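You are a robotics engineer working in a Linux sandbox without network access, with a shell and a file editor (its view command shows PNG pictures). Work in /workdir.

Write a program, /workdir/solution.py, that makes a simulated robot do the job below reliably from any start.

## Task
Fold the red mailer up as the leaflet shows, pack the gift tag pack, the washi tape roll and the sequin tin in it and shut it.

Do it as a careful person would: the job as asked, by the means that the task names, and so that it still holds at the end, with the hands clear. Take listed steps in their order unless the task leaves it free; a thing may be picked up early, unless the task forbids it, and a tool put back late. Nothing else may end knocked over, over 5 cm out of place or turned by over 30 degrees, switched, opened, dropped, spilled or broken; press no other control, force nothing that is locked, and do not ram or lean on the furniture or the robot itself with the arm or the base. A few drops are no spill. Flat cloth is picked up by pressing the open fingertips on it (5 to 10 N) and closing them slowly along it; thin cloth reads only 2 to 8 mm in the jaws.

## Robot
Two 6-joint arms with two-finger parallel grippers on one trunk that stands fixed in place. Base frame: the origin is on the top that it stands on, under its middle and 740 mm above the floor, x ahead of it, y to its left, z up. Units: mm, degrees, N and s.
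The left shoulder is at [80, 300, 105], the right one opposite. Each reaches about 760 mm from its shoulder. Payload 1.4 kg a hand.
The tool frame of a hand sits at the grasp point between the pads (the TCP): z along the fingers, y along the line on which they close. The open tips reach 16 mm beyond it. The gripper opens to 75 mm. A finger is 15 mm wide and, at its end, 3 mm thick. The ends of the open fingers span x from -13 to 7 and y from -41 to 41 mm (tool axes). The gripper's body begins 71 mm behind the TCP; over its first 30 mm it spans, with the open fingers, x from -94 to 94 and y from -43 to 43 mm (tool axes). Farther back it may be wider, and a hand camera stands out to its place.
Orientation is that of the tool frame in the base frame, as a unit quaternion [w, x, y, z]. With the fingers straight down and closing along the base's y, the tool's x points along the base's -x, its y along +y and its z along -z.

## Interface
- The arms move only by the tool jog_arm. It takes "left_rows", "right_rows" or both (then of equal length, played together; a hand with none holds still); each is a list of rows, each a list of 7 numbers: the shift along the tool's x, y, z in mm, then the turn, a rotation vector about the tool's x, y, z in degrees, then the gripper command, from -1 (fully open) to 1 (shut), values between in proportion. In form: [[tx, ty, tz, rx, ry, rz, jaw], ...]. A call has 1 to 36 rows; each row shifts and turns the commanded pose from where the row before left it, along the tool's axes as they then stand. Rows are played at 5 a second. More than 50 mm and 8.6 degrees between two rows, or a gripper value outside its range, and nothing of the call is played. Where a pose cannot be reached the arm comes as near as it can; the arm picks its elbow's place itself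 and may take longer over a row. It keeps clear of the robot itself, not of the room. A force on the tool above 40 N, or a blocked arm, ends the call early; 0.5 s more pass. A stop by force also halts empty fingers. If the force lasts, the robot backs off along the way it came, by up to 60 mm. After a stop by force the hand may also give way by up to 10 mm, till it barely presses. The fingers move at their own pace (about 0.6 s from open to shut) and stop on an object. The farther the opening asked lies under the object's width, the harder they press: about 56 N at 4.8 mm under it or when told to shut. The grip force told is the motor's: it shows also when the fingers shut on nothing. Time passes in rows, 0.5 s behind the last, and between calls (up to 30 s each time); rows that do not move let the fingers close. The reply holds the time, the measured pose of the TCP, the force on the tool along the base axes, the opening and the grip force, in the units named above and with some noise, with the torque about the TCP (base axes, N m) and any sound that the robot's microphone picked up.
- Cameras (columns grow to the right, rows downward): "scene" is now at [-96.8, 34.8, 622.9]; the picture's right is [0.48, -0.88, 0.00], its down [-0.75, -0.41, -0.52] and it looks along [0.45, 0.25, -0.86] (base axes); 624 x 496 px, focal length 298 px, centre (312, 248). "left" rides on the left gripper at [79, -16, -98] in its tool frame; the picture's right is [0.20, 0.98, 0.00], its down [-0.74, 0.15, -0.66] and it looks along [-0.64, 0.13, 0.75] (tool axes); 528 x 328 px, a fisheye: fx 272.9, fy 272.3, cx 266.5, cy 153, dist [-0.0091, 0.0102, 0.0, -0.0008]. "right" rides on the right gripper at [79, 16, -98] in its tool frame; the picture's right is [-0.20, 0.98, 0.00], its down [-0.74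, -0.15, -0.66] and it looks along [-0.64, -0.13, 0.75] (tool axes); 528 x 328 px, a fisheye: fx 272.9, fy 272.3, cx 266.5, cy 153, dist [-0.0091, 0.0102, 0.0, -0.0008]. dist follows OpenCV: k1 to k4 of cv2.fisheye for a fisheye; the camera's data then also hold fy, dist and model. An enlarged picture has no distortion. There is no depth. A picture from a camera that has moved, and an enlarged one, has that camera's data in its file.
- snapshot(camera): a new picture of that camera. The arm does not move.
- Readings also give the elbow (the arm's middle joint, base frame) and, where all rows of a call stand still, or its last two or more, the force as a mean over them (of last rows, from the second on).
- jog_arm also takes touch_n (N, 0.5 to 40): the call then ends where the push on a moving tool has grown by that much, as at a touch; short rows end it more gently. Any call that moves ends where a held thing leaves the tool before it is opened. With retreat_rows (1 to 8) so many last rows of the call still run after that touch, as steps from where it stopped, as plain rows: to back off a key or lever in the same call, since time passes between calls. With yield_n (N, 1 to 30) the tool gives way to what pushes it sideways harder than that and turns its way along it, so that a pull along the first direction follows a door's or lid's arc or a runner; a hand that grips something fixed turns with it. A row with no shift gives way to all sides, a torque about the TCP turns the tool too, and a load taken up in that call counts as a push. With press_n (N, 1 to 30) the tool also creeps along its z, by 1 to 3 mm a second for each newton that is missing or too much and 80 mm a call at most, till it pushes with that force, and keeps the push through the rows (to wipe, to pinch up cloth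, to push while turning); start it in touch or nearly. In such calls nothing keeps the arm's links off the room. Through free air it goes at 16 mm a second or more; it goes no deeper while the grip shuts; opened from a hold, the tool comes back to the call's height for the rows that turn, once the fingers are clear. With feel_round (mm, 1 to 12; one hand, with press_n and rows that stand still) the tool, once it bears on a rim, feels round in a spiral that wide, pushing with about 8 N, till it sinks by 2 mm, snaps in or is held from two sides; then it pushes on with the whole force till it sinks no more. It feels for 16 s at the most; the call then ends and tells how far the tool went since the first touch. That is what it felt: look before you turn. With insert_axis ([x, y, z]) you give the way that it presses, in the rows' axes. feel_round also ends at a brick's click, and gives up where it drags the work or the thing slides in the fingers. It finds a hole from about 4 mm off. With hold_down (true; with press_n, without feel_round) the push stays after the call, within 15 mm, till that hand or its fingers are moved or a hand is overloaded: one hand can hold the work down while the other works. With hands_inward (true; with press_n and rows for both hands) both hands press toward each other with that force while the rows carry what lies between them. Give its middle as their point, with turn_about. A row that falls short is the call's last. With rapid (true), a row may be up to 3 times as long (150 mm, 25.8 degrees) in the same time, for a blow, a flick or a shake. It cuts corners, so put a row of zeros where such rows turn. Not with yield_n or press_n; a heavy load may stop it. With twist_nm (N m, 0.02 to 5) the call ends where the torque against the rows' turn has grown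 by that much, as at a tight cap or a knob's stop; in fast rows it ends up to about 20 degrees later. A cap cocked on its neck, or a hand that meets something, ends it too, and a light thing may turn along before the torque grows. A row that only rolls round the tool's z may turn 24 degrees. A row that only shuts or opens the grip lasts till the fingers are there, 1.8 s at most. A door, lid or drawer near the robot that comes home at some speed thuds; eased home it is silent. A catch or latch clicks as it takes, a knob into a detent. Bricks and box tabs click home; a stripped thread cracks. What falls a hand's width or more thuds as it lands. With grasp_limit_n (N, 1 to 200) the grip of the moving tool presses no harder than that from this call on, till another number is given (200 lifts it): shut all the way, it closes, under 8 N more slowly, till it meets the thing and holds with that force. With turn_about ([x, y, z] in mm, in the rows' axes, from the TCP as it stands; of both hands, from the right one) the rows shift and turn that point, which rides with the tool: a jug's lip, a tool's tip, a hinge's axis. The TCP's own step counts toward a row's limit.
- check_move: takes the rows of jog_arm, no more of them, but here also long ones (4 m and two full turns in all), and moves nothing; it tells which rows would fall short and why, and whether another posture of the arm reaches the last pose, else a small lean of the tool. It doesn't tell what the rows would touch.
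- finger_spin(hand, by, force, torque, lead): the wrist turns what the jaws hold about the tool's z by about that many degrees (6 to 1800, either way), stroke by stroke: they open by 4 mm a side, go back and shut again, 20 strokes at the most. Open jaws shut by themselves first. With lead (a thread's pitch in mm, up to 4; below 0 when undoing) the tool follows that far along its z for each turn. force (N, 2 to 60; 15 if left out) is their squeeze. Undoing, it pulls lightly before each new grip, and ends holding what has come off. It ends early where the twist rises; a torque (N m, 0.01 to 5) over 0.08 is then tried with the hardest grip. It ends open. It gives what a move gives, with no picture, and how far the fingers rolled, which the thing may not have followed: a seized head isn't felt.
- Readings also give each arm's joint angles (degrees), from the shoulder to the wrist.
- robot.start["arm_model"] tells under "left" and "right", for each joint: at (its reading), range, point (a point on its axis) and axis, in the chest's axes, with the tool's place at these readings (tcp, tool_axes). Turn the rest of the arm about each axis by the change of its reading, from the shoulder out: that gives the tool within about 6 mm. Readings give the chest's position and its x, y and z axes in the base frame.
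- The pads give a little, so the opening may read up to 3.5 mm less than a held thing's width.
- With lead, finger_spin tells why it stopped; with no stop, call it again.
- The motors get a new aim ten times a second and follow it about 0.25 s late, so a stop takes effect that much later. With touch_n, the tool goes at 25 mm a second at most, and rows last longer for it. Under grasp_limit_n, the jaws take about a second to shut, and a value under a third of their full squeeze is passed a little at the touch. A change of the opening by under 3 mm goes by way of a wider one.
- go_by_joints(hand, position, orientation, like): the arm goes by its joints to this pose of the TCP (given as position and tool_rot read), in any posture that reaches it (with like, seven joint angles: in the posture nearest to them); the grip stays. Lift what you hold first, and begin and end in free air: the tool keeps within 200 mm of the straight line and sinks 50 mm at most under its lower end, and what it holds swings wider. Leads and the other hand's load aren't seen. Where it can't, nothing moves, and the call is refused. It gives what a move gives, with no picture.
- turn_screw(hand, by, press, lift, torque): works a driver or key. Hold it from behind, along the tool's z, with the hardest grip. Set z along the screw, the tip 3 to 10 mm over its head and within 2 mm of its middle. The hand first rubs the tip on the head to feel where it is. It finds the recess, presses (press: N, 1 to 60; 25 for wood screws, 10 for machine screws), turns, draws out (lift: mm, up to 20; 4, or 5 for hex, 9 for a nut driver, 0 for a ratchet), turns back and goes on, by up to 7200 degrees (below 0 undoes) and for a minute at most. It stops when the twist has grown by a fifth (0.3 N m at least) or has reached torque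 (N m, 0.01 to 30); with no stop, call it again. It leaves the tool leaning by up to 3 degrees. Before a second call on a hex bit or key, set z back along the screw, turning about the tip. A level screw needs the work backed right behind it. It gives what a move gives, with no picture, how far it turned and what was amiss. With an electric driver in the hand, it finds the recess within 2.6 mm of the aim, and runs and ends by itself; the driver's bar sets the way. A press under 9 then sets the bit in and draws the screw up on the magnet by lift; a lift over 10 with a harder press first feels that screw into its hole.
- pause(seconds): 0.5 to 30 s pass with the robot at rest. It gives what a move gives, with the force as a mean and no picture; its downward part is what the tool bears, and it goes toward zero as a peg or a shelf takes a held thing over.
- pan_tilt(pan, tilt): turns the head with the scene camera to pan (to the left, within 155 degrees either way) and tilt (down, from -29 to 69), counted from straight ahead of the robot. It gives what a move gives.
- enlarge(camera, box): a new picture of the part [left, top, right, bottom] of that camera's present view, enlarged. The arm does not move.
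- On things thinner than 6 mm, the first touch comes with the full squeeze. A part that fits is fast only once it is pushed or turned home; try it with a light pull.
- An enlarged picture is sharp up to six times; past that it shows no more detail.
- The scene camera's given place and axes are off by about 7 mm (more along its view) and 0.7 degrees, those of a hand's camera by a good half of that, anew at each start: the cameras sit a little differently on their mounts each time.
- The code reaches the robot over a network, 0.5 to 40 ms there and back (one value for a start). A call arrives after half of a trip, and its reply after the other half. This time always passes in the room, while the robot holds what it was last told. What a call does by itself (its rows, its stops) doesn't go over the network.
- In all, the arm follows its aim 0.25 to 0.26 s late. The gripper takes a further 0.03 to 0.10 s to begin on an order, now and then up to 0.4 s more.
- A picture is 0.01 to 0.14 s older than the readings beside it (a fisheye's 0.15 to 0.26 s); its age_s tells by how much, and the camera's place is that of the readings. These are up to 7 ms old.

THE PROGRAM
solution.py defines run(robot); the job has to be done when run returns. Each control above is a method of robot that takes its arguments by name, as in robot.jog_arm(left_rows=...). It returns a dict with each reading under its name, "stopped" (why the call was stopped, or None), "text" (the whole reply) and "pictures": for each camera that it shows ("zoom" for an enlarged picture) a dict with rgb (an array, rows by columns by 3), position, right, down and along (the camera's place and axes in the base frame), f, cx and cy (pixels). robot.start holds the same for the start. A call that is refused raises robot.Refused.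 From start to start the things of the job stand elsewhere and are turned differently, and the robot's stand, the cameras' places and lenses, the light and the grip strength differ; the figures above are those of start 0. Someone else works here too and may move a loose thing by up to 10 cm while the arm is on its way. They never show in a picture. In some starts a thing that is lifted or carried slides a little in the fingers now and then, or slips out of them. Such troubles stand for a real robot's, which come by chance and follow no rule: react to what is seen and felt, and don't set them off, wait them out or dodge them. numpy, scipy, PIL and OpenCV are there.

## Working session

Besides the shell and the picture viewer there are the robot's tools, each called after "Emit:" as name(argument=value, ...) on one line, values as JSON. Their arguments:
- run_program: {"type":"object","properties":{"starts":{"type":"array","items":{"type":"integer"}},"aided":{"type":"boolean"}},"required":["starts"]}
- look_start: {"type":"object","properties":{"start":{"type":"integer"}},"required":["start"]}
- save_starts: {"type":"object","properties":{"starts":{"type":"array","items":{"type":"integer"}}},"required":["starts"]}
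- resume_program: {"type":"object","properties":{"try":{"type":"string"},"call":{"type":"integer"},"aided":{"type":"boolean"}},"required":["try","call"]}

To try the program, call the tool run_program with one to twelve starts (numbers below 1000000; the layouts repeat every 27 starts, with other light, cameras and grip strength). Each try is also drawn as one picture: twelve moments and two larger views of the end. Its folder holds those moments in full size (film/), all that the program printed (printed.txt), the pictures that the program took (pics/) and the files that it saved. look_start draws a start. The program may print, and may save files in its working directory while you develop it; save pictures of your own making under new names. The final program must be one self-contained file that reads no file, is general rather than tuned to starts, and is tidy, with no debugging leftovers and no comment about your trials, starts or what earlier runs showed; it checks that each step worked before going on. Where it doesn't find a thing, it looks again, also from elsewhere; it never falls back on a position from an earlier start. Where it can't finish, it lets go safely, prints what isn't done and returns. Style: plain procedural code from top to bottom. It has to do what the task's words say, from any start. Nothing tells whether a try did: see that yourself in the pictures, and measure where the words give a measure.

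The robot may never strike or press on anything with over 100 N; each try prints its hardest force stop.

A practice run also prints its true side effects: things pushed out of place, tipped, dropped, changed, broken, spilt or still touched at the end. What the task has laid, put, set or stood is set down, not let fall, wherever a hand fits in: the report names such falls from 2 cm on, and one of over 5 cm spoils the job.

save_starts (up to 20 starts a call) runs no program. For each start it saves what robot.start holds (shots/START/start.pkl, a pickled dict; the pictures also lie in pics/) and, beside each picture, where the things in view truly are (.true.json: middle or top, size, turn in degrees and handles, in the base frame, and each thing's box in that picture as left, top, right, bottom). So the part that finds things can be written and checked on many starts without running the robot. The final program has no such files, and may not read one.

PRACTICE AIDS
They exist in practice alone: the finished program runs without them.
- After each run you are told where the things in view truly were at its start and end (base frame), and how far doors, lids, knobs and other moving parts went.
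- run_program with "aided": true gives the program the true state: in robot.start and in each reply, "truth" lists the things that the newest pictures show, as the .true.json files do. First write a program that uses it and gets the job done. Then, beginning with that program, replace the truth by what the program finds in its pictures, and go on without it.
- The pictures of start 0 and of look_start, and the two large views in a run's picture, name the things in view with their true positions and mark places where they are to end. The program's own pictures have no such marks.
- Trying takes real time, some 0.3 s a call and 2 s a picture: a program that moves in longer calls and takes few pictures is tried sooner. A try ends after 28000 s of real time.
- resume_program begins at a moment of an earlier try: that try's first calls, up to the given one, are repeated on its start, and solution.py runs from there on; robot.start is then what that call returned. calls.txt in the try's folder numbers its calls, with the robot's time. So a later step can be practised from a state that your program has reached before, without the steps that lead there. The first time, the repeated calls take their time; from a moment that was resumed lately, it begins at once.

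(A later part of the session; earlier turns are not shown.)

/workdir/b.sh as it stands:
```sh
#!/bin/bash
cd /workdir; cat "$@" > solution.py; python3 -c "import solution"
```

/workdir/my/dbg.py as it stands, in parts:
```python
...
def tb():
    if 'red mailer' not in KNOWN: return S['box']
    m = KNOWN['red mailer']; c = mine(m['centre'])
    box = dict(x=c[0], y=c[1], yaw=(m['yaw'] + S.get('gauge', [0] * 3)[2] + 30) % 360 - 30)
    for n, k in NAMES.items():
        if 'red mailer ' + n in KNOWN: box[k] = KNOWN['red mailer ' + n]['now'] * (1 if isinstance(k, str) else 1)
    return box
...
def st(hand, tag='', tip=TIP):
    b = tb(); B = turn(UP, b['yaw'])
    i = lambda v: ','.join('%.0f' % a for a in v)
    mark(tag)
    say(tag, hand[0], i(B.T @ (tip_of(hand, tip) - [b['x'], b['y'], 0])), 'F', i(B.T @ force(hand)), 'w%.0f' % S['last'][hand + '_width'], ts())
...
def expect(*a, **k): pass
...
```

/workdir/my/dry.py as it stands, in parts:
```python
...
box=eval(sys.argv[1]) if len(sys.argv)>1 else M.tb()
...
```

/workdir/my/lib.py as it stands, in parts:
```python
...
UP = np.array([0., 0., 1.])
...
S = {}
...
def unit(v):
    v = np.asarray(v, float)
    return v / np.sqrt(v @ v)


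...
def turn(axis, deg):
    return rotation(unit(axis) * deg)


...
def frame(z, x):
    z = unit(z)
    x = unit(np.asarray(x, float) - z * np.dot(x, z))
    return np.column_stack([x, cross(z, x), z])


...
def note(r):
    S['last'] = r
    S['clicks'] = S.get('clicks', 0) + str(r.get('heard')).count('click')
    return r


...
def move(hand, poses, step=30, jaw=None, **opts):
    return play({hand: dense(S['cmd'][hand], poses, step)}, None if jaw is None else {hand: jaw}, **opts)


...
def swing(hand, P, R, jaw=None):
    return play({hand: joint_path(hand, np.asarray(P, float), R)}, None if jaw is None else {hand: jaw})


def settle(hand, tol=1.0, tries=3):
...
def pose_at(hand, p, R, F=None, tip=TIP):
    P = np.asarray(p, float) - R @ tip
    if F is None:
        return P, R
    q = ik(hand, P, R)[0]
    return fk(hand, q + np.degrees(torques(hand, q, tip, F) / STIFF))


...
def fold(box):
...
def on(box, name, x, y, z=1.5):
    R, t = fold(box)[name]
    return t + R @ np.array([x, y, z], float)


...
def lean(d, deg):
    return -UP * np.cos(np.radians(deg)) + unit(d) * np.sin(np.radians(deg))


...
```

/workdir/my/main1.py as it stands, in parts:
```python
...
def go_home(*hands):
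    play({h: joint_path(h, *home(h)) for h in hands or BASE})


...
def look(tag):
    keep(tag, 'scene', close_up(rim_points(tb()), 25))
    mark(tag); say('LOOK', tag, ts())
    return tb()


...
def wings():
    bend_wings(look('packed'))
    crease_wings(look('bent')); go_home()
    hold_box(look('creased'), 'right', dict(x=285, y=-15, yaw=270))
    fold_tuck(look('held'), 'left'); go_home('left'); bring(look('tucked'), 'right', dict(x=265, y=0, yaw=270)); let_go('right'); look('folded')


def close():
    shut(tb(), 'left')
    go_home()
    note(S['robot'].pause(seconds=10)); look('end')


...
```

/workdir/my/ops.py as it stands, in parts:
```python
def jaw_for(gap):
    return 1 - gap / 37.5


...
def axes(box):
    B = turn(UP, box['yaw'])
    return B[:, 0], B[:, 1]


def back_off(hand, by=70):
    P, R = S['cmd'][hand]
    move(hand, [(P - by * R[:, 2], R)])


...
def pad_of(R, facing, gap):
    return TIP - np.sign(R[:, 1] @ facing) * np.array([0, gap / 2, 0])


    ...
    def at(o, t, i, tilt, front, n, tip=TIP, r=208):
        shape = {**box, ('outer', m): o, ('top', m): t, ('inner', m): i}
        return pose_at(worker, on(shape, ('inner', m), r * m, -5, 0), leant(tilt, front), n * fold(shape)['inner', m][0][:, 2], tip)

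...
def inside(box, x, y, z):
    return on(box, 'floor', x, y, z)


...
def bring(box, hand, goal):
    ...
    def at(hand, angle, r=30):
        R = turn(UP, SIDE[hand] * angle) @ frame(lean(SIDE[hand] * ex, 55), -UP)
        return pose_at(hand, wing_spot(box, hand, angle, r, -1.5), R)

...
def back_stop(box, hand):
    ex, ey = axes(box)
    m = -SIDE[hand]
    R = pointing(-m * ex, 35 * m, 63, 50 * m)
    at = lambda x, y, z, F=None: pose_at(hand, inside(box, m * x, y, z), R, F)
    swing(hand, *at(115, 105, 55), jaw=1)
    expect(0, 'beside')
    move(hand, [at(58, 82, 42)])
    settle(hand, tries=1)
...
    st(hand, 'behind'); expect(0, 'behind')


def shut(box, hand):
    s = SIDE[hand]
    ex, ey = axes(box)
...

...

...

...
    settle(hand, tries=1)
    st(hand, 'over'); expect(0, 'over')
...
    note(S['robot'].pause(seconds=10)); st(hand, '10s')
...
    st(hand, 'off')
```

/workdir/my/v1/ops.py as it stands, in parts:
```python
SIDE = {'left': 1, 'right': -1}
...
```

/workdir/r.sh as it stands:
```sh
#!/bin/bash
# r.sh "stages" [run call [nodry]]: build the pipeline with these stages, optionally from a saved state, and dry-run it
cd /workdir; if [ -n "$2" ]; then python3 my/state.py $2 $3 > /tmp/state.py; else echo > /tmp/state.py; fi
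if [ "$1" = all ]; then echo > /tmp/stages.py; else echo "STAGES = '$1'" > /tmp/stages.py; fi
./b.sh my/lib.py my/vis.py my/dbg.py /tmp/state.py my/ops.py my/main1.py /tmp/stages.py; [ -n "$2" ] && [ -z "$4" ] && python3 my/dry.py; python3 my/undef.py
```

```bash
cd /workdir; tail -n +24 runs/072_start22/lines.txt
```

```text
over r 44,45,137 F 2,-0,-1 w16 (281,-7,269) F90 B90 w+163 w-161
4s l -48,44,138 F -2,-2,0 w18 (282,-7,269) F90 B90 w+161 w-160
4s r 43,44,138 F 2,-1,0 w18 (282,-7,269) F90 B90 w+161 w-160
easing l -51,39,136 F -0,2,2 w24 (282,-7,268) F90 B90 w+156 w-152
easing r 46,41,136 F 0,1,1 w24 (282,-7,268) F90 B90 w+156 w-152
easing l -58,32,135 F 0,4,1 w31 (286,-7,269) F90 B90 w+142 w-138
easing r 53,32,134 F -1,2,0 w31 (286,-7,269) F90 B90 w+142 w-138
easing l -73,27,133 F 1,1,-0 w36 (285,-8,268) F90 B90 w+127 w-119
easing r 66,28,130 F -1,-0,-1 w35 (285,-8,268) F90 B90 w+127 w-119
eased l -106,26,132 F 3,-2,-0 w35 (283,-10,268) F90 B90 w+93 w-92
eased r 95,29,131 F -1,-0,-0 w35 (283,-10,268) F90 B90 w+93 w-92
free l -162,22,132 F 2,-2,-1 w35 (283,-10,268) F90 B90 w+93 w-92
free r 151,29,133 F -2,-3,-0 w35 (283,-10,268) F90 B90 w+93 w-92
LOOK creased (283,-10,268) F90 B90 w+93 w-92
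held r 49,-62,38 F -3,1,6 w2 (284,-15,269) F90 B90 w+93 w-92
LOOK held (284,-15,269) F90 B90 w+93 w-92
pinched l -56,61,218 F 0,1,-0 w2 (284,-16,269) F90 B90 w+93 w-92
tuck l -55,62,210 F -0,0,4 w2 (284,-16,269) F90 B85 T43 w+93 w-92
tuck l -56,72,184 F 1,-3,3 w2 (285,-16,269) F90 B84 L-11 T99 w+93 w-92
5s l -56,71,184 F -0,-2,2 w2 (285,-16,269) F90 B84 L-11 T99 w+93 w-92
free l -110,19,216 F 1,-0,-1 w40 (283,-15,270) F90 B84 T52 w+93 w-92
LOOK tucked (283,-15,270) F90 B84 T52 w+93 w-92
held r 49,-62,38 F 1,0,4 w2 (274,-13,244) F90 B84 T52 w+93 w-92
LOOK folded (274,-13,244) F90 B84 T52 w+93 w-92
behind r 57,69,43 F -1,2,-1 w0 (263,-6,239) F90 B84 T52 w+93 w-92
LOOK backed (263,-6,239) F90 B84 T52 w+93 w-92
over l 29,56,227 F 1,2,2 w0 (262,-5,238) F90 B84 T52 w+93 w-92
lower l 29,15,195 F 1,4,4 w0 (262,-5,238) F90 B88 L10 T76 w+93 w-92
lower l 30,-27,168 F 0,2,2 w0 (262,-5,238) F90 B91 L25 T81 w+93 w-92
lower l 30,-35,142 F -0,-1,4 w0 (263,-6,238) F90 B91 L34 T102 w+93 w-92
LOOK lowered (263,-6,238) F90 B91 L34 T102 w+93 w-92
enter l 29,-24,138 F 0,-2,4 w0 (265,-7,239) F90 B91 L30 T117 w+93 w-92
enter l 32,-29,122 F 0,-1,1 w0 (265,-7,239) F90 B91 L14 T76 w+93 w-92
enter l 31,-36,107 F 0,-0,1 w0 (265,-7,239) F90 B91 L14 T65 w+93 w-92
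LOOK entered (265,-7,239) F90 B91 L14 T65 w+93 w-92
up l 31,-55,140 F -1,-1,-2 w0 (265,-7,239) F90 B91 L14 T65 w+93 w-92
shut l 0,-55,57 F 0,-1,5 w0 (270,-6,236) F88 B91 L12 T67 w+93 w-92
10s l -0,-56,57 F -0,-0,5 w0 (270,-6,236) F87 B91 L13 T67 w+93 w-92
off l 3,-27,124 F -0,-2,-2 w0 (265,-7,239) F87 B91 L8 T59 w+93 w-92
LOOK end (283,-2,228) F87 B91 L11 T62 w+93 w-92
```

```bash
cd /workdir; python3 - <<'E'
s=open('my/ops.py').read()
old=s[s.index("def shut(box, hand):"):]
new='''def shut(box, hand):
    s = SIDE[hand]
    ex, ey = axes(box)
    leant = lambda tilt, aside: turn(ex, tilt) @ frame(lean(s * ex, aside), -s * ex)

    def astride(lid, tuck, tilt, aside, off=0):
        shape, R = {**box, 'back': box['back'] if lid < 8 else 90, 'lid': lid, 'tuck': tuck}, leant(tilt, aside)
        p, n = on(shape, 'tuck', 0, 282, -off), fold(shape)['lid'][0][:, 2]
        gap = min(58, (on(shape, 'lid', 0, 200, 0) - p) @ n / (turn(ex, tilt) @ ey @ n))
        return pose_at(hand, p, R, None, pad_of(R, ey, gap)), gap

    def on_lid(lid, tilt, gap, newtons, off=0):
        R = leant(tilt, 10)
        return pose_at(hand, on({**box, 'back': 90, 'lid': lid}, 'lid', 0, 212, -off), R, -newtons * UP, pad_of(R, -ey, gap))

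    (P, R), gap = astride(box['lid'], box['tuck'], 0, 42, 3)
    swing(hand, P + 30 * UP - 150 * s * ex, R, jaw=jaw_for(gap))
    move(hand, [(P + 30 * UP, R), (P + 12 * UP, R)])
    settle(hand, tries=1)
    st(hand, 'over'); expect(0, 'over')
    for shape in [(7, 70, 0, 40), (16, 80, 0, 36), (26, 90, 0, 32), (36, 100, 4, 26), (46, 110, 12, 20), (54, 118, 22, 14), (62, 120, 30, 10), (70, 114, 28, 10)]:
        pose, gap = astride(*shape)
        move(hand, [pose, pose], step=5, jaw=jaw_for(gap))
        st(hand, 'lower', pad_of(pose[1], ey, gap)); expect(0, 'lower', back=90, lid=shape[0], tuck=shape[1])
    for lid, tilt, gap in [(73, 14, 48), (76, 4, 60), (82, 0, 72)]:
        move(hand, [on_lid(lid, tilt, gap, 3)] * 2, step=5, jaw=jaw_for(gap))
        st(hand, 'enter', pad_of(R, -ey, gap)); expect(0, 'enter', lid=lid, tuck=98)
    move(hand, [on_lid(91, 0, gap, 10)], step=5)
    st(hand, 'shut', pad_of(R, -ey, gap)); expect(0, 'shut', lid=90, tuck=90)
    note(S['robot'].pause(seconds=10)); st(hand, '10s')
    move(hand, [on_lid(90, 0, gap, 0), on_lid(90, 0, gap, 0, 60)], step=10)
    st(hand, 'off')
'''
s=s.replace(old,new)
open('my/ops.py','w').write(s)
s=open('my/main1.py').read()
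s=s.replace("bring(look('tucked'), 'right', dict(x=275, y=-10, yaw=245)); ","bring(look('tucked'), 'right', dict(x=265, y=0, yaw=270)); ")
s=s.replace("""    back_stop(tb(), 'right')
    shut(look('backed'), 'left')
    go_home('left'); back_off('right', 90); go_home()""","""    shut(tb(), 'left')
    go_home()""")
open('my/main1.py','w').write(s)
E
./r.sh "wings close" 069_start22 378 | cut -c1-170 | tail -20
```

```text
pinched | l q=[-21  -2 101  42 -58  46] sl=30 | fing+1/tuck -1, fing-1/tuck -1 | r q=[ 48 -11 133  33  21 -37] sl=42 | fing+1/front -0, fing-1/front -1 | self l.fing-r.bo
tuck | l q=[-27 -19 128   8 -45  60] sl=43 | fing+1/tuck -1, fing-1/tuck -1 | r q=[ 48 -11 133  33  21 -37] sl=42 | fing+1/front -0, fing-1/front -1 | self l.fing-r.body 
tuck | l q=[-31 -16 158 -48 -35  85] sl=17 | fing+1/tuck -1, fing+1/wing-1 9, fing-1/tuck -1, fing-1/wing-1 -1 | r q=[ 48 -11 133  33  21 -37] sl=42 | fing+1/front -0, fi
free | l q=[-20 -42 142  12 -48  71] sl=33 |  | r q=[ 48 -11 133  33  21 -37] sl=42 | fing+1/front -0, fing-1/front -1 | self r.cam-upper 112
held | l q=[  0 -15 114  65   0   0] sl=23 |  | r q=[ 54 -11 133  31  18 -32] sl=42 | fing+1/front -0, fing-1/front -1 | self l.cam-upper 74
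UNREACH left 13 14 (array([-13.3,   0.3,  77.7,  90.3, -40.6,  72.3]), np.float64(-2.288375338499563))
over | l q=[-39   8  76  66 -31  42] sl=22 | fing-1/tuck 7 | r q=[  0 -15 114  65   0   0] sl=23 |  | self r.cam-upper 74
lower | l q=[-43   4  87  60 -28  40] sl=28 | fing+1/lid 5, fing+1/tuck 5, fing-1/tuck -1 | r q=[  0 -15 114  65   0   0] sl=23 |  | self r.cam-upper 74
lower | l q=[-46   3  90  59 -24  38] sl=29 | fing+1/lid -1, fing+1/tuck 1, fing-1/tuck -1 | r q=[  0 -15 114  65   0   0] sl=23 |  | self r.cam-upper 74
lower | l q=[-50   3  93  58 -20  35] sl=30 | fing+1/lid -1, fing+1/tuck 7, fing-1/tuck -1 | r q=[  0 -15 114  65   0   0] sl=23 |  | self r.cam-upper 74
lower | l q=[-55   3  96  57 -11  33] sl=31 | fing+1/lid -1, fing-1/tuck -1 | r q=[  0 -15 114  65   0   0] sl=23 |  | self r.cam-upper 74
lower | l q=[-62   3 100  53   1  30] sl=35 | fing+1/lid -1, fing-1/tuck -1 | r q=[  0 -15 114  65   0   0] sl=23 |  | self r.cam-upper 74
lower | l q=[-69   4 104  51  15  26] sl=37 | fing+1/lid -1, fing-1/tuck -1 | r q=[  0 -15 114  65   0   0] sl=23 |  | self r.cam-upper 74
lower | l q=[-75   6 107  48  25  22] sl=40 | fing+1/lid -1, fing-1/tuck -0 | r q=[  0 -15 114  65   0   0] sl=23 |  | self r.cam-upper 74
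lower | l q=[-74   7 108  46  23  22] sl=42 | fing+1/lid -1, fing-1/front 9, fing-1/tuck -0 | r q=[  0 -15 114  65   0   0] sl=23 |  | self r.cam-upper 74
enter | l q=[-69   9 100  56   9  23] sl=32 | fing+1/lid -1, fing-1/tuck 9 | r q=[  0 -15 114  65   0   0] sl=23 |  | self r.cam-upper 74
enter | l q=[-66  12  96  61  -1  25] sl=27 | fing+1/lid -1 | r q=[  0 -15 114  65   0   0] sl=23 |  | self r.cam-upper 74
enter | l q=[-65  13  96  62  -4  25] sl=26 | fing+1/lid -1 | r q=[  0 -15 114  65   0   0] sl=23 |  | self r.cam-upper 74
shut | l q=[-65  14  98  59  -4  25] sl=29 | fing+1/lid -1 | r q=[  0 -15 114  65   0   0] sl=23 |  | self r.cam-upper 74
calls 60 rows 404
```

```bash
cd /workdir; sed -i 's/P + 30 \* UP - 150 \* s \* ex/P + 25 * UP - 125 * s * ex/; s/\[(P + 30 \* UP, R), (P + 12 \* UP, R)\]/[(P + 25 * UP, R), (P + 12 * UP, R)]/' my/ops.py; ./r.sh "wings close" 069_start22 378 | grep -E '^!!|UNREACH|calls|Error'
```

```text
calls 60 rows 403
```

Emit:
resume_program(try="069_start22", call=378, aided=true)

```text
start 22: the program ran to its end; ended at 817 s after 77 calls; force stops 0; side effects: none; picture: runs/073_start22/film.png
truly, at the start (base frame, mm): red mailer middle [305.0, 182.0, 2.0], turned 116.0 degrees; gift tag pack middle [425.0, 554.0, 14.0], turned -115.0 degrees; red mailer inside top [302.0, 180.0, 3.0], turned 116.0 degrees; washi tape roll middle [345.0, 596.0, 14.0], turned -118.0 degrees; sequin tin middle [265.0, 638.0, 14.0], turned -118.0 degrees; red mailer right inner wall middle [216.0, 363.0, 2.0], turned to 0.0 degrees (shut 90.0, open 0.0); small kit board middle [345.0, 596.0, 3.0], turned -118.0 degrees; red mailer right wall top middle [231.0, 332.0, 2.0], turned to 0.0 degrees (shut 90.0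, open 0.0); red mailer right outer wall middle [247.0, 300.0, 2.0], turned to 0.0 degrees (shut 90.0, open 0.0); red mailer right front ear middle [334.0, 333.0, 2.0], turned to -0.0 degrees (shut 90.0, open 0.0); red mailer left inner wall middle [395.0, 1.0, 2.0], turned to 0.0 degrees (shut 90.0, open 0.0); red mailer right back ear middle [168.0, 251.0, 2.0], turned to 0.0 degrees (shut 90.0, open 0.0); red mailer left wall top middle [379.0, 33.0, 2.0], turned to 0.0 degrees (shut 90.0, open 0.0); red mailer left back ear middle [277.0, 31.0, 2.0], turned to 0.0 degrees (shut 90.0, open 0.0); mailer leaflet middle [-141.0, 314.0, 133.0], turned 86.0 degrees; red mailer right lid wing middle [88.0, 199.0, 2.0], turned to 0.0 degrees (shut 90.0, open 0.0)
truly, at the end (base frame, mm): red mailer middle [289.0, 10.0, 2.0], turned -105.0 degrees; washi tape roll middle [297.0, -7.0, 11.0], turned -173.0 degrees; red mailer left wall top middle [313.0, 102.0, 67.0], turned to 85.6 degrees (shut 90.0, open 0.0); red mailer left lid wing middle [307.0, 94.0, 81.0], turned to 93.1 degrees (shut 90.0, open 0.0); red mailer left outer wall middle [314.0, 105.0, 34.0], turned to 89.6 degrees (shut 90.0, open 0.0); red mailer right wall top middle [265.0, -82.0, 67.0], turned to 81.7 degrees (shut 90.0, open 0.0); red mailer left inner wall middle [312.0, 98.0, 35.0], turned to 93.8 degrees (shut 90.0, open 0.0); red mailer right lid wing middle [264.0, -72.0, 81.0], turned to 92.5 degrees (shut 90.0, open 0.0); red mailer right outer wall middle [264.0, -86.0, 34.0], turned to 89.6 degrees (shut 90.0, open 0.0); red mailer right inner wall middle [266.0, -79.0, 36.0], turned to 97.6 degrees (shut 90.0, open 0.0); red mailer right front ear middle [232.0, -74.0, 33.0], turned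 to 89.5 degrees (shut 90.0, open 0.0); red mailer tuck flap middle [225.0, 27.0, 125.0], turned to 51.0 degrees (shut 90.0, open 0.0); red mailer lid middle [299.0, 7.0, 100.0], turned to 54.8 degrees (shut 90.0, open 0.0); red mailer front wall middle [229.0, 25.0, 34.0], turned to 89.2 degrees (shut 90.0, open 0.0); red mailer back wall middle [348.0, -6.0, 34.0], turned to 91.2 degrees (shut 90.0, open 0.0); small kit board middle [345.0, 596.0, 3.0], turned -118.0 degrees
truly, parts that move: red mailer right inner wall turns from 90 (shut) to 0 (open) degrees: 0 at the start, 0 to 97.6 on the way, 97.6 at the end; red mailer right wall top turns from 90 (shut) to 0 (open) degrees: 0 at the start, 0 to 81.8 on the way, 81.7 at the end; red mailer right outer wall turns from 90 (shut) to 0 (open) degrees: 0 at the start, 0 to 89.6 on the way, 89.6 at the end; red mailer right front ear turns from 90 (shut) to 0 (open) degrees: -0 at the start, -0 to 89.5 on the way, 89.5 at the end; red mailer left inner wall turns from 90 (shut) to 0 (open) degrees: 0 at the start, 0 to 93.8 on the way, 93.8 at the end; red mailer right back ear turns from 90 (shut) to 0 (open) degrees: 0 at the start, 0 to 0 on the way, 0 at the end; red mailer left wall top turns from 90 (shut) to 0 (open) degrees: 0 at the start, 0 to 85.6 on the way, 85.6 at the end; red mailer left back ear turns from 90 (shut) to 0 (open) degrees: 0 at the start, 0 to 89.8 on the way, 89.6 at the end
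```

```bash
cd /workdir; tail -n +36 runs/073_start22/lines.txt
```

```text
free r 156,28,132 F -2,-1,-1 w35 (283,-4,268) F90 B90 w+93 w-94
LOOK creased (283,-4,268) F90 B90 w+93 w-94
held r 46,-63,41 F -2,0,10 w3 (285,-18,269) F89 B90 w+93 w-94
LOOK held (285,-18,269) F89 B90 w+93 w-94
pinched l -54,61,217 F -0,1,0 w2 (284,-18,269) F89 B90 w+93 w-94
tuck l -54,63,209 F -1,-0,4 w2 (284,-18,269) F89 B85 L-3 T43 w+93 w-94
tuck l -54,72,184 F -2,-2,2 w2 (285,-18,269) F89 B84 L-11 T98 w+93 w-94
5s l -55,72,184 F -1,-3,1 w2 (285,-19,269) F89 B84 L-10 T98 w+93 w-94
free l -110,20,215 F 2,-0,-2 w40 (284,-18,270) F89 B84 T52 w+93 w-94
LOOK tucked (284,-18,270) F89 B84 T52 w+93 w-94
held r 46,-64,41 F -2,1,9 w3 (265,-4,268) F89 B84 T52 w+93 w-94
LOOK folded (264,-5,268) F89 B84 T52 w+93 w-93
over l -0,69,223 F -1,1,1 w27 (264,-5,268) F89 B84 T52 w+93 w-93
lower l 4,39,202 F 1,3,2 w35 (264,-5,268) F89 B84 L9 T66 w+93 w-93
lower l 5,-1,185 F 0,2,5 w38 (264,-5,268) F89 B91 L16 T76 w+93 w-93
lower l 5,-22,168 F -1,1,4 w42 (264,-5,268) F89 B91 L28 T82 w+93 w-93
lower l 5,-40,146 F 0,-1,4 w44 (265,-5,268) F89 B91 L40 T84 w+93 w-93
lower l 4,-56,122 F -1,-2,1 w44 (277,-6,267) F89 B91 L53 T80 w+93 w-93
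lower l 6,-66,105 F -0,-1,3 w40 (288,-6,265) F89 B91 L61 T76 w+93 w-93
lower l 6,-69,90 F -0,-1,2 w40 (288,-6,265) F89 B91 L67 T75 w+93 w-93
lower l 6,-74,76 F 0,-1,3 w47 (289,-6,265) F89 B91 L72 T72 w+93 w-93
enter l 3,-36,88 F -0,-0,1 w48 (281,-6,263) F89 B91 L78 T56 w+93 w-93
enter l 3,-35,83 F -2,-1,1 w60 (280,-5,263) F89 B91 L81 T56 w+93 w-93
enter l 2,-35,76 F -1,-1,1 w73 (280,-5,263) F89 B91 L85 T54 w+93 w-93
shut l 2,-36,72 F 2,0,16 w72 (280,-5,263) F89 B91 L87 T33 w+93 w-93
10s l 6,-72,71 F 0,1,15 w72 (280,-5,263) F89 B91 L87 T30 w+93 w-93
off l 7,-74,125 F -1,0,-1 w72 (280,-5,263) F89 B91 L59 T45 w+93 w-93
LOOK end (289,8,254) F89 B91 L55 T51 w+92 w-93
```

```bash
cd /workdir; python3 - <<'E'
s=open('my/ops.py').read()
s=s.replace("""    def astride(lid, tuck, tilt, aside, off=0):
        shape, R = {**box, 'back': box['back'] if lid < 8 else 90, 'lid': lid, 'tuck': tuck}, leant(tilt, aside)
        p, n = on(shape, 'tuck', 0, 282, -off), fold(shape)['lid'][0][:, 2]
        gap = min(58, (on(shape, 'lid', 0, 200, 0) - p) @ n / (turn(ex, tilt) @ ey @ n))
""","""    x, y, _ = inside(box, 0, 38 * np.cos(np.radians(box['back'])), 0)
    square = {**box, 'x': x, 'y': y, 'back': 90}

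    def astride(lid, tuck, tilt, aside, spare=0):
        shape, R = {**(box if lid < 8 else square), 'lid': lid, 'tuck': tuck}, leant(tilt, aside)
        p, n = on(shape, 'tuck', 15 * s, 280, 0), fold(shape)['lid'][0][:, 2]
        gap = (on(shape, 'lid', 0, 200, 0) - p) @ n / (turn(ex, tilt) @ ey @ n) + spare
""")
s=s.replace("on({**box, 'back': 90, 'lid': lid}, 'lid', 0, 212, -off)","on({**square, 'lid': lid}, 'lid', 10 * s, 212, -off)")
s=s.replace("astride(box['lid'], box['tuck'], 0, 42, 3)","astride(box['lid'], box['tuck'], 12, 42, 18)")
s=s.replace("[(7, 70, 0, 40), (16, 80, 0, 36), (26, 90, 0, 32), (36, 100, 4, 26), (46, 110, 12, 20), (54, 118, 22, 14), (62, 120, 30, 10), (70, 114, 28, 10)]",
 "[(7, 70, 8, 40, 14), (16, 82, 4, 36, 8), (26, 94, 2, 32, 3), (36, 106, 5, 26), (46, 116, 12, 20), (54, 122, 22, 14), (62, 124, 30, 10), (70, 118, 28, 10)]")
s=s.replace("at(58, 82, 42)","at(58, 84, 38)").replace("move(hand, [at(58, 61, 42, -2 * ey)], step=6)","move(hand, [at(58, 63 + 38 * np.cos(np.radians(box['back'])), 38)], step=6)")
open('my/ops.py','w').write(s)
s=open('my/main1.py').read()
s=s.replace("dict(x=265, y=0, yaw=270)","dict(x=268, y=-10, yaw=252)")
s=s.replace("""    shut(tb(), 'left')
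    go_home()""","""    back_stop(tb(), 'right')
    shut(look('backed'), 'left')
    go_home('left'); back_off('right', 90); go_home()""")
open('my/main1.py','w').write(s)
E
./r.sh "wings close" 069_start22 378 | cut -c1-250 | tail -19
```

```text
tuck | l q=[-31 -16 158 -48 -35  85] sl=17 | fing+1/tuck -1, fing+1/wing-1 9, fing-1/tuck -1, fing-1/wing-1 -1 | r q=[ 48 -11 133  33  21 -37] sl=42 | fing+1/front -0, fing-1/front -1 | self l.body-r.body 54
free | l q=[-20 -42 142  12 -48  71] sl=33 |  | r q=[ 48 -11 133  33  21 -37] sl=42 | fing+1/front -0, fing-1/front -1 | self r.cam-upper 112
held | l q=[  0 -15 114  65   0   0] sl=23 |  | r q=[ 61 -13 135  26   6  -9] sl=40 | fing+1/front -0, fing-1/front -1 | self l.cam-upper 74
beside | l q=[  0 -15 114  65   0   0] sl=23 |  | r q=[  3  30  99  78  60 -70] sl=10 |  | self l.cam-upper 74
behind | l q=[  0 -15 114  65   0   0] sl=23 |  | r q=[ 14  24 111  51  63 -46] sl=25 | fing+1/back -1, fing+1/lid 11, fing+1/back ear+1 9, fing+1/wing+1 11, fing+1/outer+1 10, fing+1/inner+1 11, fing-1/back -1 | self l.cam-upper 74
over | l q=[-44  13  70  66 -32  59] sl=22 | fing-1/tuck 5 | r q=[ 14  24 111  51  63 -46] sl=25 | fing+1/back -1, fing+1/lid 11, fing+1/back ear+1 9, fing+1/wing+1 11, fing+1/outer+1 10, fing+1/inner+1 11, fing-1/back -1 | self l.fing-r.body 84
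lower | l q=[-46  11  78  64 -31  57] sl=24 | fing-1/tuck -1 | r q=[ 14  24 111  51  63 -46] sl=25 | fing+1/back -1, fing+1/lid 11, fing+1/back ear+1 10, fing+1/wing+1 12, fing+1/outer+1 10, fing+1/inner+1 11, fing-1/back -1 | self l.fing-r.body 80
lower | l q=[-48  11  80  66 -29  55] sl=22 | fing+1/lid 7, fing+1/tuck 8, fing-1/tuck -1 | r q=[ 14  24 111  51  63 -46] sl=25 | fing+1/back -1, fing+1/lid 11, fing+1/back ear+1 10, fing+1/wing+1 12, fing+1/outer+1 10, fing+1/inner+1 11, fing-1/back
lower | l q=[-51  10  84  65 -25  53] sl=23 | fing+1/lid 2, fing+1/tuck 10, fing-1/tuck -1 | r q=[ 14  24 111  51  63 -46] sl=25 | fing+1/back -1, fing+1/lid 11, fing+1/back ear+1 10, fing+1/wing+1 12, fing+1/outer+1 10, fing+1/inner+1 11, fing-1/bac
lower | l q=[-55   9  90  61 -17  51] sl=27 | fing+1/lid -1, fing-1/tuck -1 | r q=[ 14  24 111  51  63 -46] sl=25 | fing+1/back -1, fing+1/lid 11, fing+1/back ear+1 10, fing+1/wing+1 12, fing+1/outer+1 10, fing+1/inner+1 11, fing-1/back -1 | self l.f
lower | l q=[-61   6  97  55  -7  48] sl=33 | fing+1/lid -1, fing-1/tuck -1 | r q=[ 14  24 111  51  63 -46] sl=25 | fing+1/back -1, fing+1/lid 11, fing+1/back ear+1 10, fing+1/wing+1 12, fing+1/outer+1 10, fing+1/inner+1 11, fing-1/back -1 | self l.f
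lower | l q=[-68   3 105  47   7  44] sl=41 | fing+1/lid -1, fing-1/tuck -1 | r q=[ 14  24 111  51  63 -46] sl=25 | fing+1/back -1, fing+1/lid 11, fing+1/back ear+1 10, fing+1/wing+1 12, fing+1/outer+1 10, fing+1/inner+1 11, fing-1/back -1 | self l.f
lower | l q=[-74   2 112  40  18  41] sl=48 | fing+1/lid -0, fing-1/tuck -1 | r q=[ 14  24 111  51  63 -46] sl=25 | fing+1/back -1, fing+1/lid 11, fing+1/back ear+1 10, fing+1/wing+1 12, fing+1/outer+1 10, fing+1/inner+1 11, fing-1/back -1 | self l.f
lower | l q=[-73   3 113  39  16  41] sl=49 | fing+1/lid -1, fing-1/lid 11, fing-1/tuck -1 | r q=[ 14  24 111  51  63 -46] sl=25 | fing+1/back -1, fing+1/lid 11, fing+1/back ear+1 10, fing+1/wing+1 11, fing+1/outer+1 10, fing+1/inner+1 11, fing-1/bac
enter | l q=[-69   7 103  53   4  41] sl=35 | fing+1/lid -1, fing-1/tuck 8 | r q=[ 14  24 111  51  63 -46] sl=25 | fing+1/back -1, fing+1/lid 11, fing+1/back ear+1 10, fing+1/wing+1 11, fing+1/outer+1 10, fing+1/inner+1 11, fing-1/back -1 | self l.fi
enter | l q=[-66  12  96  62  -4  42] sl=26 | fing+1/lid -1 | r q=[ 14  24 111  51  63 -46] sl=25 | fing+1/back -1, fing+1/lid 11, fing+1/back ear+1 10, fing+1/wing+1 11, fing+1/outer+1 10, fing+1/inner+1 11, fing-1/back -1 | self l.fing-r.fing 98
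enter | l q=[-65  14  95  64  -7  43] sl=24 | fing+1/lid -1 | r q=[ 14  24 111  51  63 -46] sl=25 | fing+1/back -1, fing+1/lid 11, fing+1/back ear+1 10, fing+1/wing+1 10, fing+1/outer+1 10, fing+1/inner+1 11, fing-1/back -1 | self l.fing-r.fing 103
shut | l q=[-65  14  98  61  -7  42] sl=27 | fing+1/lid -1 | r q=[ 14  24 111  51  63 -46] sl=25 | fing+1/back -1, fing+1/lid 11, fing+1/back ear+1 10, fing+1/wing+1 9, fing+1/outer+1 10, fing+1/inner+1 11, fing-1/back -1 | self l.fing-r.fing 100
calls 65 rows 460
```

Emit:
resume_program(try="069_start22", call=378, aided=true)

```text
start 22: the program ran to its end; ended at 832 s after 84 calls; force stops 0; side effects: none; picture: runs/074_start22/film.png
truly, at the start (base frame, mm): red mailer middle [305.0, 182.0, 2.0], turned 116.0 degrees; gift tag pack middle [425.0, 554.0, 14.0], turned -115.0 degrees; red mailer inside top [302.0, 180.0, 3.0], turned 116.0 degrees; washi tape roll middle [345.0, 596.0, 14.0], turned -118.0 degrees; sequin tin middle [265.0, 638.0, 14.0], turned -118.0 degrees; red mailer right inner wall middle [216.0, 363.0, 2.0], turned to 0.0 degrees (shut 90.0, open 0.0); small kit board middle [345.0, 596.0, 3.0], turned -118.0 degrees; red mailer right wall top middle [231.0, 332.0, 2.0], turned to 0.0 degrees (shut 90.0, open 0.0); red mailer right outer wall middle [247.0, 300.0, 2.0], turned to 0.0 degrees (shut 90.0, open 0.0); red mailer right front ear middle [334.0, 333.0, 2.0], turned to -0.0 degrees (shut 90.0, open 0.0); red mailer left inner wall middle [395.0, 1.0, 2.0], turned to 0.0 degrees (shut 90.0, open 0.0); red mailer right back ear middle [168.0, 251.0, 2.0], turned to 0.0 degrees (shut 90.0, open 0.0); red mailer left wall top middle [379.0, 33.0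, 2.0], turned to 0.0 degrees (shut 90.0, open 0.0); red mailer left back ear middle [277.0, 31.0, 2.0], turned to 0.0 degrees (shut 90.0, open 0.0); mailer leaflet middle [-141.0, 314.0, 133.0], turned 86.0 degrees; red mailer right lid wing middle [88.0, 199.0, 2.0], turned to 0.0 degrees (shut 90.0, open 0.0)
truly, at the end (base frame, mm): red mailer middle [275.0, -14.0, 2.0], turned -118.0 degrees; red mailer inside top [279.0, -16.0, 3.0], turned -118.0 degrees; washi tape roll middle [283.0, -34.0, 11.0], turned 176.0 degrees; red mailer right wall top middle [230.0, -98.0, 67.0], turned to 81.7 degrees (shut 90.0, open 0.0); red mailer right lid wing middle [232.0, -88.0, 81.0], turned to 93.6 degrees (shut 90.0, open 0.0); red mailer right outer wall middle [229.0, -101.0, 34.0], turned to 89.6 degrees (shut 90.0, open 0.0); red mailer right inner wall middle [232.0, -95.0, 36.0], turned to 97.6 degrees (shut 90.0, open 0.0); red mailer left wall top middle [320.0, 70.0, 67.0], turned to 85.6 degrees (shut 90.0, open 0.0); red mailer left lid wing middle [312.0, 63.0, 81.0], turned to 93.0 degrees (shut 90.0, open 0.0); red mailer right front ear middle [200.0, -82.0, 33.0], turned to 89.6 degrees (shut 90.0, open 0.0); red mailer left outer wall middle [322.0, 73.0, 34.0], turned to 89.6 degrees (shut 90.0, open 0.0); red mailer left inner wall middle [318.0, 67.0, 35.0], turned to 93.8 degrees (shut 90.0, open 0.0); red mailer back wall middle [329.0, -43.0, 34.0], turned to 91.2 degrees (shut 90.0, open 0.0); red mailer lid middle [284.0, -19.0, 100.0], turned to 54.6 degrees (shut 90.0, open 0.0); red mailer tuck flap middle [216.0, 18.0, 128.0], turned to 46.1 degrees (shut 90.0, open 0.0); red mailer front wall middle [221.0, 15.0, 34.0], turned to 89.4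 degrees (shut 90.0, open 0.0)
truly, parts that move: red mailer right inner wall turns from 90 (shut) to 0 (open) degrees: 0 at the start, 0 to 97.6 on the way, 97.6 at the end; red mailer right wall top turns from 90 (shut) to 0 (open) degrees: 0 at the start, 0 to 81.8 on the way, 81.7 at the end; red mailer right outer wall turns from 90 (shut) to 0 (open) degrees: 0 at the start, 0 to 89.6 on the way, 89.6 at the end; red mailer right front ear turns from 90 (shut) to 0 (open) degrees: -0 at the start, -0 to 89.6 on the way, 89.6 at the end; red mailer left inner wall turns from 90 (shut) to 0 (open) degrees: 0 at the start, 0 to 93.8 on the way, 93.8 at the end; red mailer right back ear turns from 90 (shut) to 0 (open) degrees: 0 at the start, 0 to 0 on the way, 0 at the end; red mailer left wall top turns from 90 (shut) to 0 (open) degrees: 0 at the start, 0 to 85.6 on the way, 85.6 at the end; red mailer left back ear turns from 90 (shut) to 0 (open) degrees: 0 at the start, 0 to 89.8 on the way, 89.6 at the end
```

```bash
cd /workdir; tail -n +46 runs/074_start22/lines.txt
```

```text
held r 46,-63,40 F -0,0,9 w3 (266,-14,251) F90 B84 T52 w+94 w-93
LOOK folded (266,-14,251) F90 B84 T52 w+94 w-93
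behind r 57,70,38 F 1,3,-0 w0 (265,-14,250) F90 B84 T52 w+94 w-93
LOOK backed (265,-14,250) F90 B84 T52 w+94 w-93
over l 14,78,225 F -1,0,1 w47 (264,-14,250) F90 B84 T52 w+94 w-93
lower l 16,43,204 F 1,2,3 w47 (264,-14,250) F90 B84 L7 T65 w+94 w-93
lower l 19,7,187 F -1,1,4 w44 (264,-14,250) F89 B91 L16 T71 w+94 w-93
lower l 19,-16,170 F -1,1,4 w43 (264,-14,250) F89 B91 L29 T79 w+94 w-93
lower l 19,-39,144 F 0,-1,3 w41 (267,-15,250) F89 B91 L45 T79 w+94 w-93
lower l 19,-53,118 F 0,-1,2 w41 (273,-16,248) F89 B91 L59 T79 w+94 w-93
lower l 19,-60,99 F 1,-1,3 w37 (278,-18,244) F89 B91 L67 T79 w+94 w-93
lower l 19,-62,83 F 1,-1,2 w37 (280,-19,242) F89 B91 L74 T78 w+94 w-93
lower l 20,-66,75 F -1,-3,3 w44 (281,-19,242) F89 B91 L77 T74 w+94 w-93
enter l 15,-30,90 F -1,-0,1 w48 (279,-18,242) F89 B91 L76 T56 w+94 w-93
enter l 15,-27,86 F -1,-2,-0 w60 (279,-18,241) F89 B91 L78 T56 w+94 w-93
enter l 15,-25,79 F -1,-1,1 w72 (277,-17,241) F89 B91 L83 T56 w+94 w-93
shut l 14,-27,72 F 1,-0,13 w72 (277,-17,241) F89 B91 L86 T38 w+94 w-93
10s l 20,-62,71 F 1,1,14 w72 (277,-17,241) F89 B91 L87 T34 w+94 w-93
off l 20,-62,124 F -2,-2,-2 w72 (275,-16,241) F89 B91 L57 T45 w+94 w-93
LOOK end (275,-16,241) F89 B91 L55 T46 w+94 w-93
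```

```bash
cd /workdir; python3 - <<'E'
s=open('my/ops.py').read()
s=s.replace("def astride(lid, tuck, tilt, aside, spare=0):","def astride(lid, tuck, tilt, aside, spare, newtons):")
s=s.replace("on(shape, 'tuck', 15 * s, 280, 0)","on(shape, 'tuck', 40 * s, 285, 0)")
s=s.replace("        return pose_at(hand, p, R, None, pad_of(R, ey, gap)), gap","        return pose_at(hand, p, R, newtons * unit(on(shape, 'lid', 40 * s, 126.5) - p), pad_of(R, ey, gap)), gap")
s=s.replace("'lid', 10 * s, 212, -off)","'lid', 35 * s, 208, -off)")
s=s.replace("astride(box['lid'], box['tuck'], 12, 42, 18)","astride(box['lid'], box['tuck'], 12, 42, 18, 0)")
old=s[s.index("    for shape in [(7, 70, 8, 40, 14)"):s.index("        pose, gap = astride(*shape)")]
s=s.replace(old,"""    for shape in [(4, 62, 10, 41, 18, 2), (10, 82, 6, 38, 16, 4), (18, 98, 3, 34, 10, 5), (26, 110, 2, 30, 4, 5), (32, 122, 4, 26, 0, 4),
                  (42, 122, 13, 20, 0, 2), (52, 122, 22, 14, 0, 2), (61, 122, 30, 10, 0, 2), (69, 118, 30, 10, 0, 2)]:
""")
s=s.replace("at(58, 84, 38)","at(46, 84, 38)").replace("at(58, 63 + 38","at(46, 63 + 38")
open('my/ops.py','w').write(s)
E
./r.sh "wings close" 069_start22 378 | cut -c1-250 | tail -17
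```

```text
beside | l q=[  0 -15 114  65   0   0] sl=23 |  | r q=[  3  30  99  78  60 -70] sl=10 |  | self l.cam-upper 74
behind | l q=[  0 -15 114  65   0   0] sl=23 |  | r q=[ 16  24 110  48  63 -42] sl=25 | fing+1/back -1, fing+1/lid 10, fing+1/wing+1 11, fing-1/back -1 | self l.cam-upper 74
over | l q=[-48  16  67  65 -30  56] sl=23 | fing-1/tuck 5 | r q=[ 16  24 110  48  63 -42] sl=25 | fing+1/back -1, fing+1/lid 10, fing+1/wing+1 11, fing-1/back -1 | self l.fing-r.body 78
lower | l q=[-49  13  74  62 -30  55] sl=26 | fing-1/tuck -1 | r q=[ 16  24 110  48  63 -42] sl=25 | fing+1/back -1, fing+1/lid 10, fing+1/wing+1 11, fing-1/back -1 | self l.fing-r.body 70
lower | l q=[-50  14  76  63 -28  53] sl=25 | fing-1/tuck -1 | r q=[ 16  24 110  48  63 -42] sl=25 | fing+1/back -1, fing+1/lid 10, fing+1/wing+1 11, fing-1/back -1 | self l.fing-r.body 70
lower | l q=[-52  14  79  64 -26  51] sl=24 | fing+1/lid 9, fing-1/tuck -1 | r q=[ 16  24 110  48  63 -42] sl=25 | fing+1/back -1, fing+1/lid 10, fing+1/wing+1 11, fing-1/back -1 | self l.fing-r.body 72
lower | l q=[-55  15  81  64 -23  50] sl=24 | fing+1/lid 3, fing-1/tuck -1 | r q=[ 16  24 110  48  63 -42] sl=25 | fing+1/back -1, fing+1/lid 10, fing+1/wing+1 11, fing-1/back -1 | self l.fing-r.body 75
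lower | l q=[-57  15  83  62 -17  49] sl=26 | fing+1/lid -1, fing-1/tuck -1 | r q=[ 16  24 110  48  63 -42] sl=25 | fing+1/back -1, fing+1/lid 10, fing+1/wing+1 11, fing-1/back -1 | self l.fing-r.body 74
lower | l q=[-64  10  93  54  -5  45] sl=34 | fing+1/lid -1, fing-1/tuck -1 | r q=[ 16  24 110  48  63 -42] sl=25 | fing+1/back -1, fing+1/lid 10, fing+1/wing+1 12, fing-1/back -1 | self l.fing-r.fing 77
lower | l q=[-71   8 100  48   8  42] sl=40 | fing+1/lid -1, fing-1/tuck -1 | r q=[ 16  24 110  48  63 -42] sl=25 | fing+1/back -1, fing+1/lid 10, fing+1/wing+1 12, fing-1/back -1 | self l.fing-r.fing 73
lower | l q=[-76   7 107  41  19  39] sl=47 | fing+1/lid -0, fing-1/tuck -1 | r q=[ 16  24 110  48  63 -42] sl=25 | fing+1/back -1, fing+1/lid 10, fing+1/wing+1 12, fing-1/back -1 | self l.fing-r.fing 70
lower | l q=[-76   7 109  38  19  39] sl=50 | fing+1/lid -1, fing-1/front 10, fing-1/tuck -1 | r q=[ 16  24 110  48  63 -42] sl=25 | fing+1/back -1, fing+1/lid 10, fing+1/wing+1 12, fing-1/back -1 | self l.fing-r.fing 65
enter | l q=[-71  12  98  54   5  39] sl=34 | fing+1/lid -1, fing-1/front 12, fing-1/tuck 4 | r q=[ 16  24 110  48  63 -42] sl=25 | fing+1/back -1, fing+1/lid 10, fing+1/wing+1 12, fing-1/back -1 | self l.fing-r.fing 78
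enter | l q=[-68  17  90  63  -3  40] sl=25 | fing+1/lid -1 | r q=[ 16  24 110  48  63 -42] sl=25 | fing+1/back -1, fing+1/lid 10, fing+1/wing+1 12, fing-1/back -1 | self l.fing-r.fing 85
enter | l q=[-67  19  89  65  -7  40] sl=23 | fing+1/lid -1 | r q=[ 16  24 110  48  63 -42] sl=25 | fing+1/back -1, fing+1/lid 10, fing+1/wing+1 12, fing-1/back -1 | self l.fing-r.fing 89
shut | l q=[-67  19  92  62  -7  40] sl=26 | fing+1/lid -1 | r q=[ 16  24 110  48  63 -42] sl=25 | fing+1/back -1, fing+1/lid 10, fing+1/wing+1 12, fing-1/back -1 | self l.fing-r.fing 86
calls 66 rows 462
```

Emit:
resume_program(try="069_start22", call=378, aided=true)

```text
start 22: the program ran to its end; ended at 834 s after 85 calls; force stops 0; side effects: none; picture: runs/075_start22/film.png
truly, at the start (base frame, mm): red mailer middle [305.0, 182.0, 2.0], turned 116.0 degrees; gift tag pack middle [425.0, 554.0, 14.0], turned -115.0 degrees; red mailer inside top [302.0, 180.0, 3.0], turned 116.0 degrees; washi tape roll middle [345.0, 596.0, 14.0], turned -118.0 degrees; sequin tin middle [265.0, 638.0, 14.0], turned -118.0 degrees; red mailer right inner wall middle [216.0, 363.0, 2.0], turned to 0.0 degrees (shut 90.0, open 0.0); small kit board middle [345.0, 596.0, 3.0], turned -118.0 degrees; red mailer right wall top middle [231.0, 332.0, 2.0], turned to 0.0 degrees (shut 90.0, open 0.0); red mailer right outer wall middle [247.0, 300.0, 2.0], turned to 0.0 degrees (shut 90.0, open 0.0); red mailer right front ear middle [334.0, 333.0, 2.0], turned to -0.0 degrees (shut 90.0, open 0.0); red mailer left inner wall middle [395.0, 1.0, 2.0], turned to 0.0 degrees (shut 90.0, open 0.0); red mailer right back ear middle [168.0, 251.0, 2.0], turned to 0.0 degrees (shut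 90.0, open 0.0); red mailer left wall top middle [379.0, 33.0, 2.0], turned to 0.0 degrees (shut 90.0, open 0.0); red mailer left back ear middle [277.0, 31.0, 2.0], turned to 0.0 degrees (shut 90.0, open 0.0); mailer leaflet middle [-141.0, 314.0, 133.0], turned 86.0 degrees; red mailer right lid wing middle [88.0, 199.0, 2.0], turned to 0.0 degrees (shut 90.0, open 0.0)
truly, at the end (base frame, mm): red mailer middle [269.0, -14.0, 2.0], turned -114.0 degrees; red mailer inside top [272.0, -16.0, 3.0], turned -114.0 degrees; washi tape roll middle [278.0, -34.0, 11.0], turned 179.0 degrees; red mailer right wall top middle [230.0, -101.0, 67.0], turned to 81.7 degrees (shut 90.0, open 0.0); red mailer right lid wing middle [231.0, -91.0, 81.0], turned to 92.3 degrees (shut 90.0, open 0.0); red mailer right outer wall middle [229.0, -104.0, 34.0], turned to 89.6 degrees (shut 90.0, open 0.0); red mailer right inner wall middle [232.0, -98.0, 36.0], turned to 97.6 degrees (shut 90.0, open 0.0); red mailer left wall top middle [307.0, 73.0, 67.0], turned to 85.6 degrees (shut 90.0, open 0.0); red mailer left lid wing middle [300.0, 66.0, 81.0], turned to 93.3 degrees (shut 90.0, open 0.0); red mailer right front ear middle [199.0, -87.0, 33.0], turned to 89.6 degrees (shut 90.0, open 0.0); red mailer left outer wall middle [308.0, 76.0, 34.0], turned to 89.6 degrees (shut 90.0, open 0.0); red mailer left inner wall middle [305.0, 70.0, 35.0], turned to 93.8 degrees (shut 90.0, open 0.0); red mailer back wall middle [324.0, -39.0, 34.0], turned to 91.2 degrees (shut 90.0, open 0.0); red mailer lid middle [278.0, -18.0, 100.0], turned to 54.4 degrees (shut 90.0, open 0.0); red mailer tuck flap middle [207.0, 13.0, 127.0], turned to 49.2 degrees (shut 90.0, open 0.0);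 red mailer front wall middle [212.0, 11.0, 34.0], turned to 89.4 degrees (shut 90.0, open 0.0)
truly, parts that move: red mailer right inner wall turns from 90 (shut) to 0 (open) degrees: 0 at the start, 0 to 97.6 on the way, 97.6 at the end; red mailer right wall top turns from 90 (shut) to 0 (open) degrees: 0 at the start, 0 to 81.8 on the way, 81.7 at the end; red mailer right outer wall turns from 90 (shut) to 0 (open) degrees: 0 at the start, 0 to 89.6 on the way, 89.6 at the end; red mailer right front ear turns from 90 (shut) to 0 (open) degrees: -0 at the start, -0 to 89.6 on the way, 89.6 at the end; red mailer left inner wall turns from 90 (shut) to 0 (open) degrees: 0 at the start, 0 to 93.8 on the way, 93.8 at the end; red mailer right back ear turns from 90 (shut) to 0 (open) degrees: 0 at the start, 0 to 0 on the way, 0 at the end; red mailer left wall top turns from 90 (shut) to 0 (open) degrees: 0 at the start, 0 to 85.6 on the way, 85.6 at the end; red mailer left back ear turns from 90 (shut) to 0 (open) degrees: 0 at the start, 0 to 89.9 on the way, 89.6 at the end
```

```bash
cd /workdir; tail -n +46 runs/075_start22/lines.txt
```

```text
held r 46,-63,39 F 0,0,8 w3 (265,-15,251) F90 B84 T53 w+92 w-94
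LOOK folded (265,-15,251) F90 B84 T53 w+92 w-93
behind r 45,70,37 F 0,4,-1 w0 (263,-14,250) F90 B84 T53 w+92 w-93
LOOK backed (263,-14,250) F90 B84 T53 w+92 w-93
over l 40,76,225 F -0,1,0 w51 (263,-14,250) F90 B84 T53 w+92 w-93
lower l 38,45,203 F -0,1,2 w54 (263,-14,250) F90 B84 L7 T65 w+92 w-93
lower l 39,25,190 F -1,2,7 w56 (262,-14,250) F90 B90 L14 T68 w+92 w-93
lower l 40,11,182 F -2,-2,9 w52 (263,-14,250) F90 B90 L20 T80 w+92 w-93
lower l 39,-13,165 F -2,-4,7 w47 (264,-17,251) F90 B90 L36 T77 w+92 w-93
lower l 39,-31,148 F -0,-5,7 w41 (266,-19,252) F89 B90 L48 T76 w+92 w-93
lower l 40,-50,118 F 1,-3,4 w41 (271,-19,249) F89 B90 L64 T71 w+92 w-93
lower l 39,-57,99 F 1,-3,3 w41 (272,-19,249) F89 B90 L73 T70 w+92 w-93
lower l 39,-60,79 F 0,-4,3 w41 (273,-19,248) F89 B90 L82 T69 w+92 w-93
lower l 40,-62,73 F 0,-5,8 w47 (274,-19,248) F89 B90 L84 T61 w+92 w-93
enter l 33,-25,86 F -0,-1,0 w48 (272,-18,247) F89 B90 L79 T58 w+92 w-93
enter l 34,-21,84 F -1,-2,1 w60 (272,-17,247) F89 B90 L80 T57 w+92 w-93
enter l 34,-18,78 F -1,-1,1 w73 (271,-17,247) F89 B90 L84 T57 w+92 w-93
shut l 34,-20,72 F 2,0,16 w72 (271,-17,247) F89 B91 L87 T37 w+92 w-93
10s l 35,-56,71 F 1,-0,15 w72 (271,-17,247) F89 B91 L87 T35 w+92 w-93
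off l 37,-56,129 F -2,-1,-1 w72 (270,-17,246) F89 B91 L54 T47 w+92 w-93
LOOK end (269,-16,245) F89 B91 L54 T49 w+92 w-93
```

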